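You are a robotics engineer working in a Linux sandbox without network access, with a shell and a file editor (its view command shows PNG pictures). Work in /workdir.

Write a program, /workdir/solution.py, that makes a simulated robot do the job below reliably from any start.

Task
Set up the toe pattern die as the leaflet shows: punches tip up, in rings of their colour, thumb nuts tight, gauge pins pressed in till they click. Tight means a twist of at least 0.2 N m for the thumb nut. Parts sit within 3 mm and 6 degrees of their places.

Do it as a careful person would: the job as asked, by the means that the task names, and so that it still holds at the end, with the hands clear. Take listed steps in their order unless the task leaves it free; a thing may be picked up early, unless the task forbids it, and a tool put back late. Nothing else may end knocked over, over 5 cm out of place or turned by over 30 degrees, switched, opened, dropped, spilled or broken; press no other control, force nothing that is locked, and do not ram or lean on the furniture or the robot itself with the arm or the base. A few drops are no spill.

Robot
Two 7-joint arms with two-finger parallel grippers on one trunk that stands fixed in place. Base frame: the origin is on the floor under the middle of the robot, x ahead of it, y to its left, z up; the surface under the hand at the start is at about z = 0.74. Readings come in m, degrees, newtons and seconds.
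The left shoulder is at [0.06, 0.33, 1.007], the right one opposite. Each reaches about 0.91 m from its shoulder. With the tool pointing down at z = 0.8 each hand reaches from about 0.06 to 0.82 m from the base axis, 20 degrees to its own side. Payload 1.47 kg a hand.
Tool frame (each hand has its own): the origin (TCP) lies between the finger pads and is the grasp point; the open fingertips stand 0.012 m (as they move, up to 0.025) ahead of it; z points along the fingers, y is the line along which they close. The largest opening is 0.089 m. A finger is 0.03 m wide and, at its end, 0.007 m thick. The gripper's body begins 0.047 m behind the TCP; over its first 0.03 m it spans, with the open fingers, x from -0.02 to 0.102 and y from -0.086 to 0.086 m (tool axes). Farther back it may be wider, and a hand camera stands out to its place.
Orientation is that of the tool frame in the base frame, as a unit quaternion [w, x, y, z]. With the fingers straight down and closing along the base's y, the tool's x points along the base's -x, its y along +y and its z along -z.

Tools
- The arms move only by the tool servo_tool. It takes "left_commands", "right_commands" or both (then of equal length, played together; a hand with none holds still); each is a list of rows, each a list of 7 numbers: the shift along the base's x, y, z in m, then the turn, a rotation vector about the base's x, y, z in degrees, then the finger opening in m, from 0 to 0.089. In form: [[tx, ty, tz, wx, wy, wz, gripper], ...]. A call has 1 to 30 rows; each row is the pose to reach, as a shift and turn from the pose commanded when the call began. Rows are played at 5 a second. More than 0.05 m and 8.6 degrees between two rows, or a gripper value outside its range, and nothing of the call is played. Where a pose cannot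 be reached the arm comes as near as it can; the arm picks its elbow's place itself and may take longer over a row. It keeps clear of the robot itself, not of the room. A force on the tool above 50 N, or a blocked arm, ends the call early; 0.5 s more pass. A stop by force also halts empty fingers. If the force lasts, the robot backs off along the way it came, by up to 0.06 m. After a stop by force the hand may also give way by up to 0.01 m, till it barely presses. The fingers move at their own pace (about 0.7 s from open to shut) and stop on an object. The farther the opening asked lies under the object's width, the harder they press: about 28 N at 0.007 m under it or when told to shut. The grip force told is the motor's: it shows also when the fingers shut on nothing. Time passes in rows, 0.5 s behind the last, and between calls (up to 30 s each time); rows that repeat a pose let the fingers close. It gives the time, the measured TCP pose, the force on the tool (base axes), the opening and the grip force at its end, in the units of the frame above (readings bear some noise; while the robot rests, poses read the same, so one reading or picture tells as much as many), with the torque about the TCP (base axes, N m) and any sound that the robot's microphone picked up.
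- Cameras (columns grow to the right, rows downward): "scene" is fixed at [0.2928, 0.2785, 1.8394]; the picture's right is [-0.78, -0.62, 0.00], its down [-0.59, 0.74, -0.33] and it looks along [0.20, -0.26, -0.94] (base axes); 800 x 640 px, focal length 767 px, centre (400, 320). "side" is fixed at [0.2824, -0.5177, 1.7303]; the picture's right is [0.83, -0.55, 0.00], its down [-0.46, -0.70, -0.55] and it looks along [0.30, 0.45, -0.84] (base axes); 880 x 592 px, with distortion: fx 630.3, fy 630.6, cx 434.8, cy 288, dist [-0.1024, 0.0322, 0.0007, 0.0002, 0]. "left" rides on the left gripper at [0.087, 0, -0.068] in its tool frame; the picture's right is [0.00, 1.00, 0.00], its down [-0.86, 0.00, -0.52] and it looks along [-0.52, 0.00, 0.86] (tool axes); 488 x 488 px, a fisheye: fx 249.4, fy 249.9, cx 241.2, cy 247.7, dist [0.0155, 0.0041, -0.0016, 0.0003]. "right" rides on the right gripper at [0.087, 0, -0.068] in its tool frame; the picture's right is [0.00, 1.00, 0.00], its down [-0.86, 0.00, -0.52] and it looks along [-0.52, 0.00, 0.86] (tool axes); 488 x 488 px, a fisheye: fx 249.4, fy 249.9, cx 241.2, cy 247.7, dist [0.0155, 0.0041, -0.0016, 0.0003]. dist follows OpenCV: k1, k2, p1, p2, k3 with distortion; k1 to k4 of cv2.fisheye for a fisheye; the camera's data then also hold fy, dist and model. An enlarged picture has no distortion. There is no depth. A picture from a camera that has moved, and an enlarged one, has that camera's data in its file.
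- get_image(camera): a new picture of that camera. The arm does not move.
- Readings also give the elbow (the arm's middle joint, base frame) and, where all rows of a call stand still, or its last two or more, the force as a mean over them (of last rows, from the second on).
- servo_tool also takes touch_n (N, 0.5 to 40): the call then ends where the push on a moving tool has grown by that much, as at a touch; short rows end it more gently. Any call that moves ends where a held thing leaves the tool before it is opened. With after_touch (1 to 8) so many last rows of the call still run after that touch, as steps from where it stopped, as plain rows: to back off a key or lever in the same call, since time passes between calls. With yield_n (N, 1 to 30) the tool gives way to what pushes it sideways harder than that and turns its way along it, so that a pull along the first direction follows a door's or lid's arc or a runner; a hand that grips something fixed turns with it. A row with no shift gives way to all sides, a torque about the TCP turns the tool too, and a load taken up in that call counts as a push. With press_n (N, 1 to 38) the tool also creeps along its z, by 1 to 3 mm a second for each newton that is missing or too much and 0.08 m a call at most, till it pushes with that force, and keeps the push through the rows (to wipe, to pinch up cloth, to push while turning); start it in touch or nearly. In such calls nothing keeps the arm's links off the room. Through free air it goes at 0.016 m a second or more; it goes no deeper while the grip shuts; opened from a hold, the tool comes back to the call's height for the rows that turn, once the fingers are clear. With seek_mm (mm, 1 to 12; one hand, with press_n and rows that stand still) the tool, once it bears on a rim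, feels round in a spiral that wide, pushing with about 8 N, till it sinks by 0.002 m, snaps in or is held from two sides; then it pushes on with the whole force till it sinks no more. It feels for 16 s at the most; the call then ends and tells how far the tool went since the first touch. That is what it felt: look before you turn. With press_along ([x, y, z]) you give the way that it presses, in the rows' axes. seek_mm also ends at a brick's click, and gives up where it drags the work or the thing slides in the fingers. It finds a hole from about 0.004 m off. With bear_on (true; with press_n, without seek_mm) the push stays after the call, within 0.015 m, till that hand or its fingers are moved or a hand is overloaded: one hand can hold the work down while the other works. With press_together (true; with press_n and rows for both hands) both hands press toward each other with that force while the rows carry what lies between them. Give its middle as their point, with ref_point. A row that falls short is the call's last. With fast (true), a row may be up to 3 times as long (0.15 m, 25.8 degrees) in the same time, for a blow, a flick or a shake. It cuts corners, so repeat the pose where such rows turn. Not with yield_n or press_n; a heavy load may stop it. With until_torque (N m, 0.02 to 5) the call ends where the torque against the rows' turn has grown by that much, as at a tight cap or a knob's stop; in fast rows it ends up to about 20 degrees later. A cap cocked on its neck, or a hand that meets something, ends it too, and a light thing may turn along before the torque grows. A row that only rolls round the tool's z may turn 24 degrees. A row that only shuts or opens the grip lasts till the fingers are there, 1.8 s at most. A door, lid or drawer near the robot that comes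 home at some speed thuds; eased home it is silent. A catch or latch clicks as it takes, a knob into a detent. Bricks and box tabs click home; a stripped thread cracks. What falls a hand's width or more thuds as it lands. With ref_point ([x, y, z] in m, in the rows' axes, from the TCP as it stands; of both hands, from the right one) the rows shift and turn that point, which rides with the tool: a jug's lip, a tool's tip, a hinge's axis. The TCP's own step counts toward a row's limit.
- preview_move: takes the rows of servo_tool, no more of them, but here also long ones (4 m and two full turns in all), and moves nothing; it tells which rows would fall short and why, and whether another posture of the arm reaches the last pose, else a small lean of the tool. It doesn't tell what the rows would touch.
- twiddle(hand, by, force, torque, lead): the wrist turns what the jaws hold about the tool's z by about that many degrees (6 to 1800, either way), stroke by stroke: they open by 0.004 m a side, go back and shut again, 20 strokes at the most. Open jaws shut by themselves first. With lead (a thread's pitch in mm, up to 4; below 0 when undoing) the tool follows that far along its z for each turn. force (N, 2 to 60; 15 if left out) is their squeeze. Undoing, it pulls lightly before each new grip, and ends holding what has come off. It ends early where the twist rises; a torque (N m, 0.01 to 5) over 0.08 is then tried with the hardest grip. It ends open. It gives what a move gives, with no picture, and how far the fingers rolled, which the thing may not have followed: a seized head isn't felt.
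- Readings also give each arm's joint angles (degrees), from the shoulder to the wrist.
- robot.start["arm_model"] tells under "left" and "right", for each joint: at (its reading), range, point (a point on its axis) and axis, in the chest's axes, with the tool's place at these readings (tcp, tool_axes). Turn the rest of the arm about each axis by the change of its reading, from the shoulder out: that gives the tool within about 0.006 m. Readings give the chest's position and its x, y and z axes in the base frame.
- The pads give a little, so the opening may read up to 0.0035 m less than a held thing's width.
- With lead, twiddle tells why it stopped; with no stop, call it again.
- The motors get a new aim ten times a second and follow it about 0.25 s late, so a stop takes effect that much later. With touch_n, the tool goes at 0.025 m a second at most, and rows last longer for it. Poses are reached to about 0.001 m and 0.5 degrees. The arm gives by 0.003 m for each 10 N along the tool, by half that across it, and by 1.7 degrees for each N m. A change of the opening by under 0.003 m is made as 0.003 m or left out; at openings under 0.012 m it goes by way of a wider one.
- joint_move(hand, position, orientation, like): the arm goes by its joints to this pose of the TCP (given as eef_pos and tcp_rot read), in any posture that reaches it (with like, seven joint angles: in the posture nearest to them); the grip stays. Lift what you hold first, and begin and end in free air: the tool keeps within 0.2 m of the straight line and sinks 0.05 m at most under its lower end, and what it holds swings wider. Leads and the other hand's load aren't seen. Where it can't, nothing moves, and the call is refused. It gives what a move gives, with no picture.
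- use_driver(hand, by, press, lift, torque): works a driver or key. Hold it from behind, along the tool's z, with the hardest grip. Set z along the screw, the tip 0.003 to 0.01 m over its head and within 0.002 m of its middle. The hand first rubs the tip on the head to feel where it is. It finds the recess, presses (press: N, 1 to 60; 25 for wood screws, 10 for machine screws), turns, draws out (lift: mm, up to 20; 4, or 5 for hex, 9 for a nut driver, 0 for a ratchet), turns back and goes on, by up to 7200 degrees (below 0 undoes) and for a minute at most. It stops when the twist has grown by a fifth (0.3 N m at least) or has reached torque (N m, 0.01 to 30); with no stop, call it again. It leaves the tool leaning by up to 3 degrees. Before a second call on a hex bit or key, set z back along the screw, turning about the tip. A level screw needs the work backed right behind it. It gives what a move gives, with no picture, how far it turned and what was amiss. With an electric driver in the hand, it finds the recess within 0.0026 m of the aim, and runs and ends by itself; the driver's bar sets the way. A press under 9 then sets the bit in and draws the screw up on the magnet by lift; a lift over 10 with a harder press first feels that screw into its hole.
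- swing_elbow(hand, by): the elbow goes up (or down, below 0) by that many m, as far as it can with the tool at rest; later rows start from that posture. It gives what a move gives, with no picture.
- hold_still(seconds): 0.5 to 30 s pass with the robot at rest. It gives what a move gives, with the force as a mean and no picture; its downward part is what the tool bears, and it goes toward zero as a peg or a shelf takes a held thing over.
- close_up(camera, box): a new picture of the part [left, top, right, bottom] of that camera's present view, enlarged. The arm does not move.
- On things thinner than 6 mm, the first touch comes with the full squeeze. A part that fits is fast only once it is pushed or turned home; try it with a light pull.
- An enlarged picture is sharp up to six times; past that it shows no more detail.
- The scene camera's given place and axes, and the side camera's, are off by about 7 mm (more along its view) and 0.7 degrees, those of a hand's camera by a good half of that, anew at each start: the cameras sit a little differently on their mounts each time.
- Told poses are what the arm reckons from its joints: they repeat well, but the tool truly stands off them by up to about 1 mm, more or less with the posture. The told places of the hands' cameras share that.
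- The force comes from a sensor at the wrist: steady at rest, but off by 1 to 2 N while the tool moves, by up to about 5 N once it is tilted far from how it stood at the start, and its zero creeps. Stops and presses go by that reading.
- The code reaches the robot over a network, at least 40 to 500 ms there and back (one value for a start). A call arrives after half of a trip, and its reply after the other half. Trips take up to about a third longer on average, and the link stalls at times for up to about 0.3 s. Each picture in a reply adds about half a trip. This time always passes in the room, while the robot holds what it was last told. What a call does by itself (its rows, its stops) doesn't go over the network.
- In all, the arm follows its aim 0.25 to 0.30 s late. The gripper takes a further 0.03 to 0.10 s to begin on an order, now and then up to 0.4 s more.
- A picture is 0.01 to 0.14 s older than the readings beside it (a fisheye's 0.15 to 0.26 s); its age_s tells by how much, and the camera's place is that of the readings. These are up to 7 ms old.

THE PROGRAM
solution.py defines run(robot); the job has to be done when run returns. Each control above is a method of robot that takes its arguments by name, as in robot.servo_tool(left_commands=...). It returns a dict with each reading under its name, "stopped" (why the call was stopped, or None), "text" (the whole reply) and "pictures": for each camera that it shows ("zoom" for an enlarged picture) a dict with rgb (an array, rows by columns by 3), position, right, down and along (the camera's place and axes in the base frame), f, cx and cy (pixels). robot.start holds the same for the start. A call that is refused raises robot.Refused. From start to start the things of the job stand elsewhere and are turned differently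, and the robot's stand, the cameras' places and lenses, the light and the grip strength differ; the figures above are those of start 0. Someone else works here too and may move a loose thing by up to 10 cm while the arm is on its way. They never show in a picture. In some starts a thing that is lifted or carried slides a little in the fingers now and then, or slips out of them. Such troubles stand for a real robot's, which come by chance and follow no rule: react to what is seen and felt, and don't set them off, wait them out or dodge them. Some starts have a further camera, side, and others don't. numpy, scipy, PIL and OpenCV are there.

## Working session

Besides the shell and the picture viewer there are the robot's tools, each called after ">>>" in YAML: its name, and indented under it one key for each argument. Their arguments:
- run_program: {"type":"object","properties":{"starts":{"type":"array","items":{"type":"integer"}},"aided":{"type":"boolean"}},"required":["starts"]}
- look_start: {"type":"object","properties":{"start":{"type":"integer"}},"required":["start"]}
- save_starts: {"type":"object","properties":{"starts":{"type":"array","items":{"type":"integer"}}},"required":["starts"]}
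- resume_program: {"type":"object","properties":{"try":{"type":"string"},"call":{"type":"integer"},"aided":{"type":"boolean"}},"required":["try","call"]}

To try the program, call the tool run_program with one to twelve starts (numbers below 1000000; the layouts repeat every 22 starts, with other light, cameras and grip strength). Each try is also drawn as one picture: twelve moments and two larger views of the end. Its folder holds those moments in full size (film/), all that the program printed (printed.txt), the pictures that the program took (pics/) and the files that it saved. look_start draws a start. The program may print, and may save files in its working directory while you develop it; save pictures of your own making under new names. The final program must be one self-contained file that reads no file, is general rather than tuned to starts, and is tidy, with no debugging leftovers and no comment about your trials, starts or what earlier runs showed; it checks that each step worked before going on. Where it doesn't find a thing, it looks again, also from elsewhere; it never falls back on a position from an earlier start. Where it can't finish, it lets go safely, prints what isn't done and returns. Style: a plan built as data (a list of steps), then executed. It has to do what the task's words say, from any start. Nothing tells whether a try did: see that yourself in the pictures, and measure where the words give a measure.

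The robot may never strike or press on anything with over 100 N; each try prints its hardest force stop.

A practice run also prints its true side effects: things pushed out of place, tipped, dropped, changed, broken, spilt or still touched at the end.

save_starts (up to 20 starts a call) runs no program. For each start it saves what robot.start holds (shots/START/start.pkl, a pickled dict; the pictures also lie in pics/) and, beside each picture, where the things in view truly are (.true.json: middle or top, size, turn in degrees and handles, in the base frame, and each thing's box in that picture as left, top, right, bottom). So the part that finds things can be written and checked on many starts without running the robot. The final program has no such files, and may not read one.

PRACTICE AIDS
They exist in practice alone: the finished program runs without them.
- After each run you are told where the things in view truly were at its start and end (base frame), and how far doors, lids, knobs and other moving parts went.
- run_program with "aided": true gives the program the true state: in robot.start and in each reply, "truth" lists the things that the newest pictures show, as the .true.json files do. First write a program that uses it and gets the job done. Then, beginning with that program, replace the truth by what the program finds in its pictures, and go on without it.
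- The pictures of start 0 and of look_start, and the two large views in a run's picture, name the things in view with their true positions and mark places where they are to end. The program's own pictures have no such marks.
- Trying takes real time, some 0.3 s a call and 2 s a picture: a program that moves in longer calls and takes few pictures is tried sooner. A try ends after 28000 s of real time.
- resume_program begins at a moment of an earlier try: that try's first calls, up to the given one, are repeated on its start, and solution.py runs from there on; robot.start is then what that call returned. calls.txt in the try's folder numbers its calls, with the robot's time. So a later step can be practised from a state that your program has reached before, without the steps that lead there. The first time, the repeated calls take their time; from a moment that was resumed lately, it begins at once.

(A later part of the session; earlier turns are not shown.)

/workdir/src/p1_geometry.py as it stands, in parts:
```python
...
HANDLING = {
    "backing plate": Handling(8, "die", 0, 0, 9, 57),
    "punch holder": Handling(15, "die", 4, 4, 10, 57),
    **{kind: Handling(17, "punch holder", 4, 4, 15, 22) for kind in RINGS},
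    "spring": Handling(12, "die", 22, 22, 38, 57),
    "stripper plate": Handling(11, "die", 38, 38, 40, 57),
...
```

```bash
cd /workdir; cp -r src src_v10; for r in 039_start3007 039_start3009 039_start3014; do grep -h "==== state 1[67]" runs/$r/log.txt | cut -c1-40 | tr '\n' ' '; echo; done; cat > tmp/bite.py <<'E'
HANDLING["thumb nut"] = HANDLING["thumb nut"]._replace(bite=15)
E
grep -h "choose thumb nut" runs/039_*/log.txt | cut -c1-120 | head -40
```

```text
==== state 16 at call 367, real 688 s, c ==== state 17 at call 487, real 1061 s,  
==== state 16 at call 493, real 874 s, c ==== state 17 at call 542, real 1099 s,  
==== state 16 at call 373, real 648 s, c ==== state 17 at call 401, real 837 s, c 
  -- choose thumb nut at [902.9, -192.7, 740.0] right att [15.0, 43.0, -0.0] gap 29/45 cost 27.3 STOPOVER ([500.0, 40.0,
  -- choose thumb nut at [500.0, 39.9, 740.0] left att [-30.0, -0.0, -0.0] gap 29/45 cost 2.8  cpu 0.0
  -- choose thumb nut at [925.1, -322.5, 740.0] right att [-0.0, 51.0, -0.0] gap 29/45 cost 30.7 STOPOVER ([500.0, 40.0,
  -- choose thumb nut at [500.0, 39.9, 740.0] right att [45.0, 4.0, -0.0] gap 29/45 cost 6.2  cpu 0.1
  -- choose thumb nut at [496.1, -103.1, 740.0] left att [-45.0, -0.0, -0.0] gap 29/45 cost 3.2  cpu 0.0
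  -- choose thumb nut at [769.8, -159.1, 740.0] right att [0.0, 11.0, -0.0] gap 29/45 cost 10.6  cpu 0.1
  -- choose thumb nut at [721.2, 53.0, 740.0] left att [0.0, 7.0, -0.0] gap 29/45 cost 7.7  cpu 0.1
  -- choose thumb nut at [697.2, -116.0, 740.0] right att [15.0, -0.0, -0.0] gap 29/45 cost 3.5  cpu 0.0
  -- choose thumb nut at [512.0, -88.9, 740.0] left att [-45.0, -0.0, -0.0] gap 29/45 cost 3.3  cpu 0.0
  -- choose thumb nut at [655.4, -270.5, 740.0] right att [-0.0, -0.0, -0.0] gap 29/45 cost 3.2  cpu 0.0
  -- choose thumb nut at [735.9, -179.6, 740.0] right att [15.0, 7.0, -0.0] gap 29/45 cost 7.1  cpu 0.0
  -- choose thumb nut at [725.2, -169.2, 740.0] right att [45.0, 7.0, -0.0] gap 29/45 cost 9.4  cpu 0.1
  -- choose thumb nut at [725.3, -169.2, 757.7] right att [60.0, 55.0, -0.0] gap 29/45 cost 31.7 STOPOVER ([500.0, -20.0
  -- choose thumb nut at [500.0, -19.7, 754.3] right att [90.0, -20.0, 0.0] gap 29/45 cost 35.6 STOPOVER ([500.0, -11.0,
  -- choose thumb nut at [489.5, -20.4, 754.4] right att [90.0, -20.0, -0.0] gap 29/45 cost 38.6 STOPOVER ([500.0, -11.0
  -- choose thumb nut at [500.0, -10.7, 740.0] left att [-45.0, -0.0, -0.0] gap 29/45 cost 3.1  cpu 0.0
  -- choose thumb nut at [814.6, -349.9, 740.0] right att [-0.0, 11.0, -0.0] gap 29/45 cost 10.5  cpu 0.0
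  -- choose thumb nut at [650.1, -511.0, 740.0] right att [-15.0, -0.0, -0.0] gap 29/45 cost 3.2  cpu 0.0
  -- choose thumb nut at [590.1, -529.5, 739.1] right att [-27.0, 0.0, -2.0] gap 29/45 cost 4.0  cpu 0.0
  -- choose thumb nut at [866.6, -357.3, 740.0] right att [-150.0, -31.0, -0.0] gap 29/37 cost 39.0  cpu 0.1
  -- choose thumb nut at [615.5, -159.8, 740.0] left att [-45.0, 7.0, -0.0] gap 29/45 cost 9.2  cpu 0.1
  -- choose thumb nut at [617.5, -155.1, 739.3] left att [-16.0, 7.0, -1.0] gap 29/45 cost 10.0  cpu 0.1
  -- choose thumb nut at [737.6, -496.3, 740.0] right att [-15.0, 2.0, -0.0] gap 29/45 cost 4.6  cpu 0.0
  -- choose thumb nut at [748.5, -185.5, 740.0] right att [15.0, 15.0, -0.0] gap 29/45 cost 11.3  cpu 0.1
  -- choose thumb nut at [757.4, -120.4, 740.0] right att [15.0, 7.0, -0.0] gap 29/45 cost 7.3  cpu 0.0
  -- choose thumb nut at [489.9, -166.7, 740.0] right att [15.0, 2.0, -0.0] gap 29/45 cost 3.4  cpu 0.0
  -- choose thumb nut at [745.5, -247.1, 740.0] right att [30.0, -0.0, -0.0] gap 29/45 cost 4.1  cpu 0.0
  -- choose thumb nut at [626.6, -506.7, 740.0] right att [-15.0, -0.0, -0.0] gap 29/45 cost 3.2  cpu 0.0
  -- choose thumb nut at [589.6, -580.1, 739.5] right att [-27.0, 0.0, -0.0] gap 29/45 cost 3.3  cpu 0.0
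  -- choose thumb nut at [804.3, -385.3, 740.0] right att [-0.0, 11.0, -0.0] gap 29/45 cost 9.5  cpu 0.0
  -- choose thumb nut at [496.3, -171.1, 740.0] right att [15.0, -0.0, -0.0] gap 29/45 cost 2.6  cpu 0.0
  -- choose thumb nut at [690.1, -166.1, 740.0] right att [60.0, -0.0, 0.0] gap 29/45 cost 4.6  cpu 0.0
  -- choose thumb nut at [411.9, -171.2, 740.0] right att [30.0, -0.0, -0.0] gap 29/45 cost 2.2  cpu 0.0
  -- choose thumb nut at [670.4, -458.9, 740.0] right att [-15.0, -0.0, -0.0] gap 29/45 cost 3.4  cpu 0.0
  -- choose thumb nut at [666.4, -430.9, 739.6] right att [-15.0, 1.0, -1.0] gap 29/45 cost 4.4  cpu 0.0
```

```bash
cd /workdir; rm tmp/bite.py; cmp solution.py runs/040_start3015/solution.py && cmp solution.py runs/041_start40128/solution.py && echo "solution.py is the file of both final batches"; grep -c "open(\|pickle\|truth\|_log" solution.py; cat runs/04[01]_*/printed.txt | sort | uniq -c; grep -l slipped runs/04[01]_*/printed.txt | wc -l
```

```text
solution.py is the file of both final batches
0
      1 Setback: the fingers missed the spring
      1 Setback: the fingers missed the thumb nut
      1 Setback: the gauge pin slipped out of the fingers
      1 Setback: the small punch slipped out of the fingers
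      2 Setback: the spring is not where it should be
      3 Setback: the thumb nut is not where it should be
      7 Setback: the thumb nut slipped out of the fingers
     24 The die is set up.
7
```

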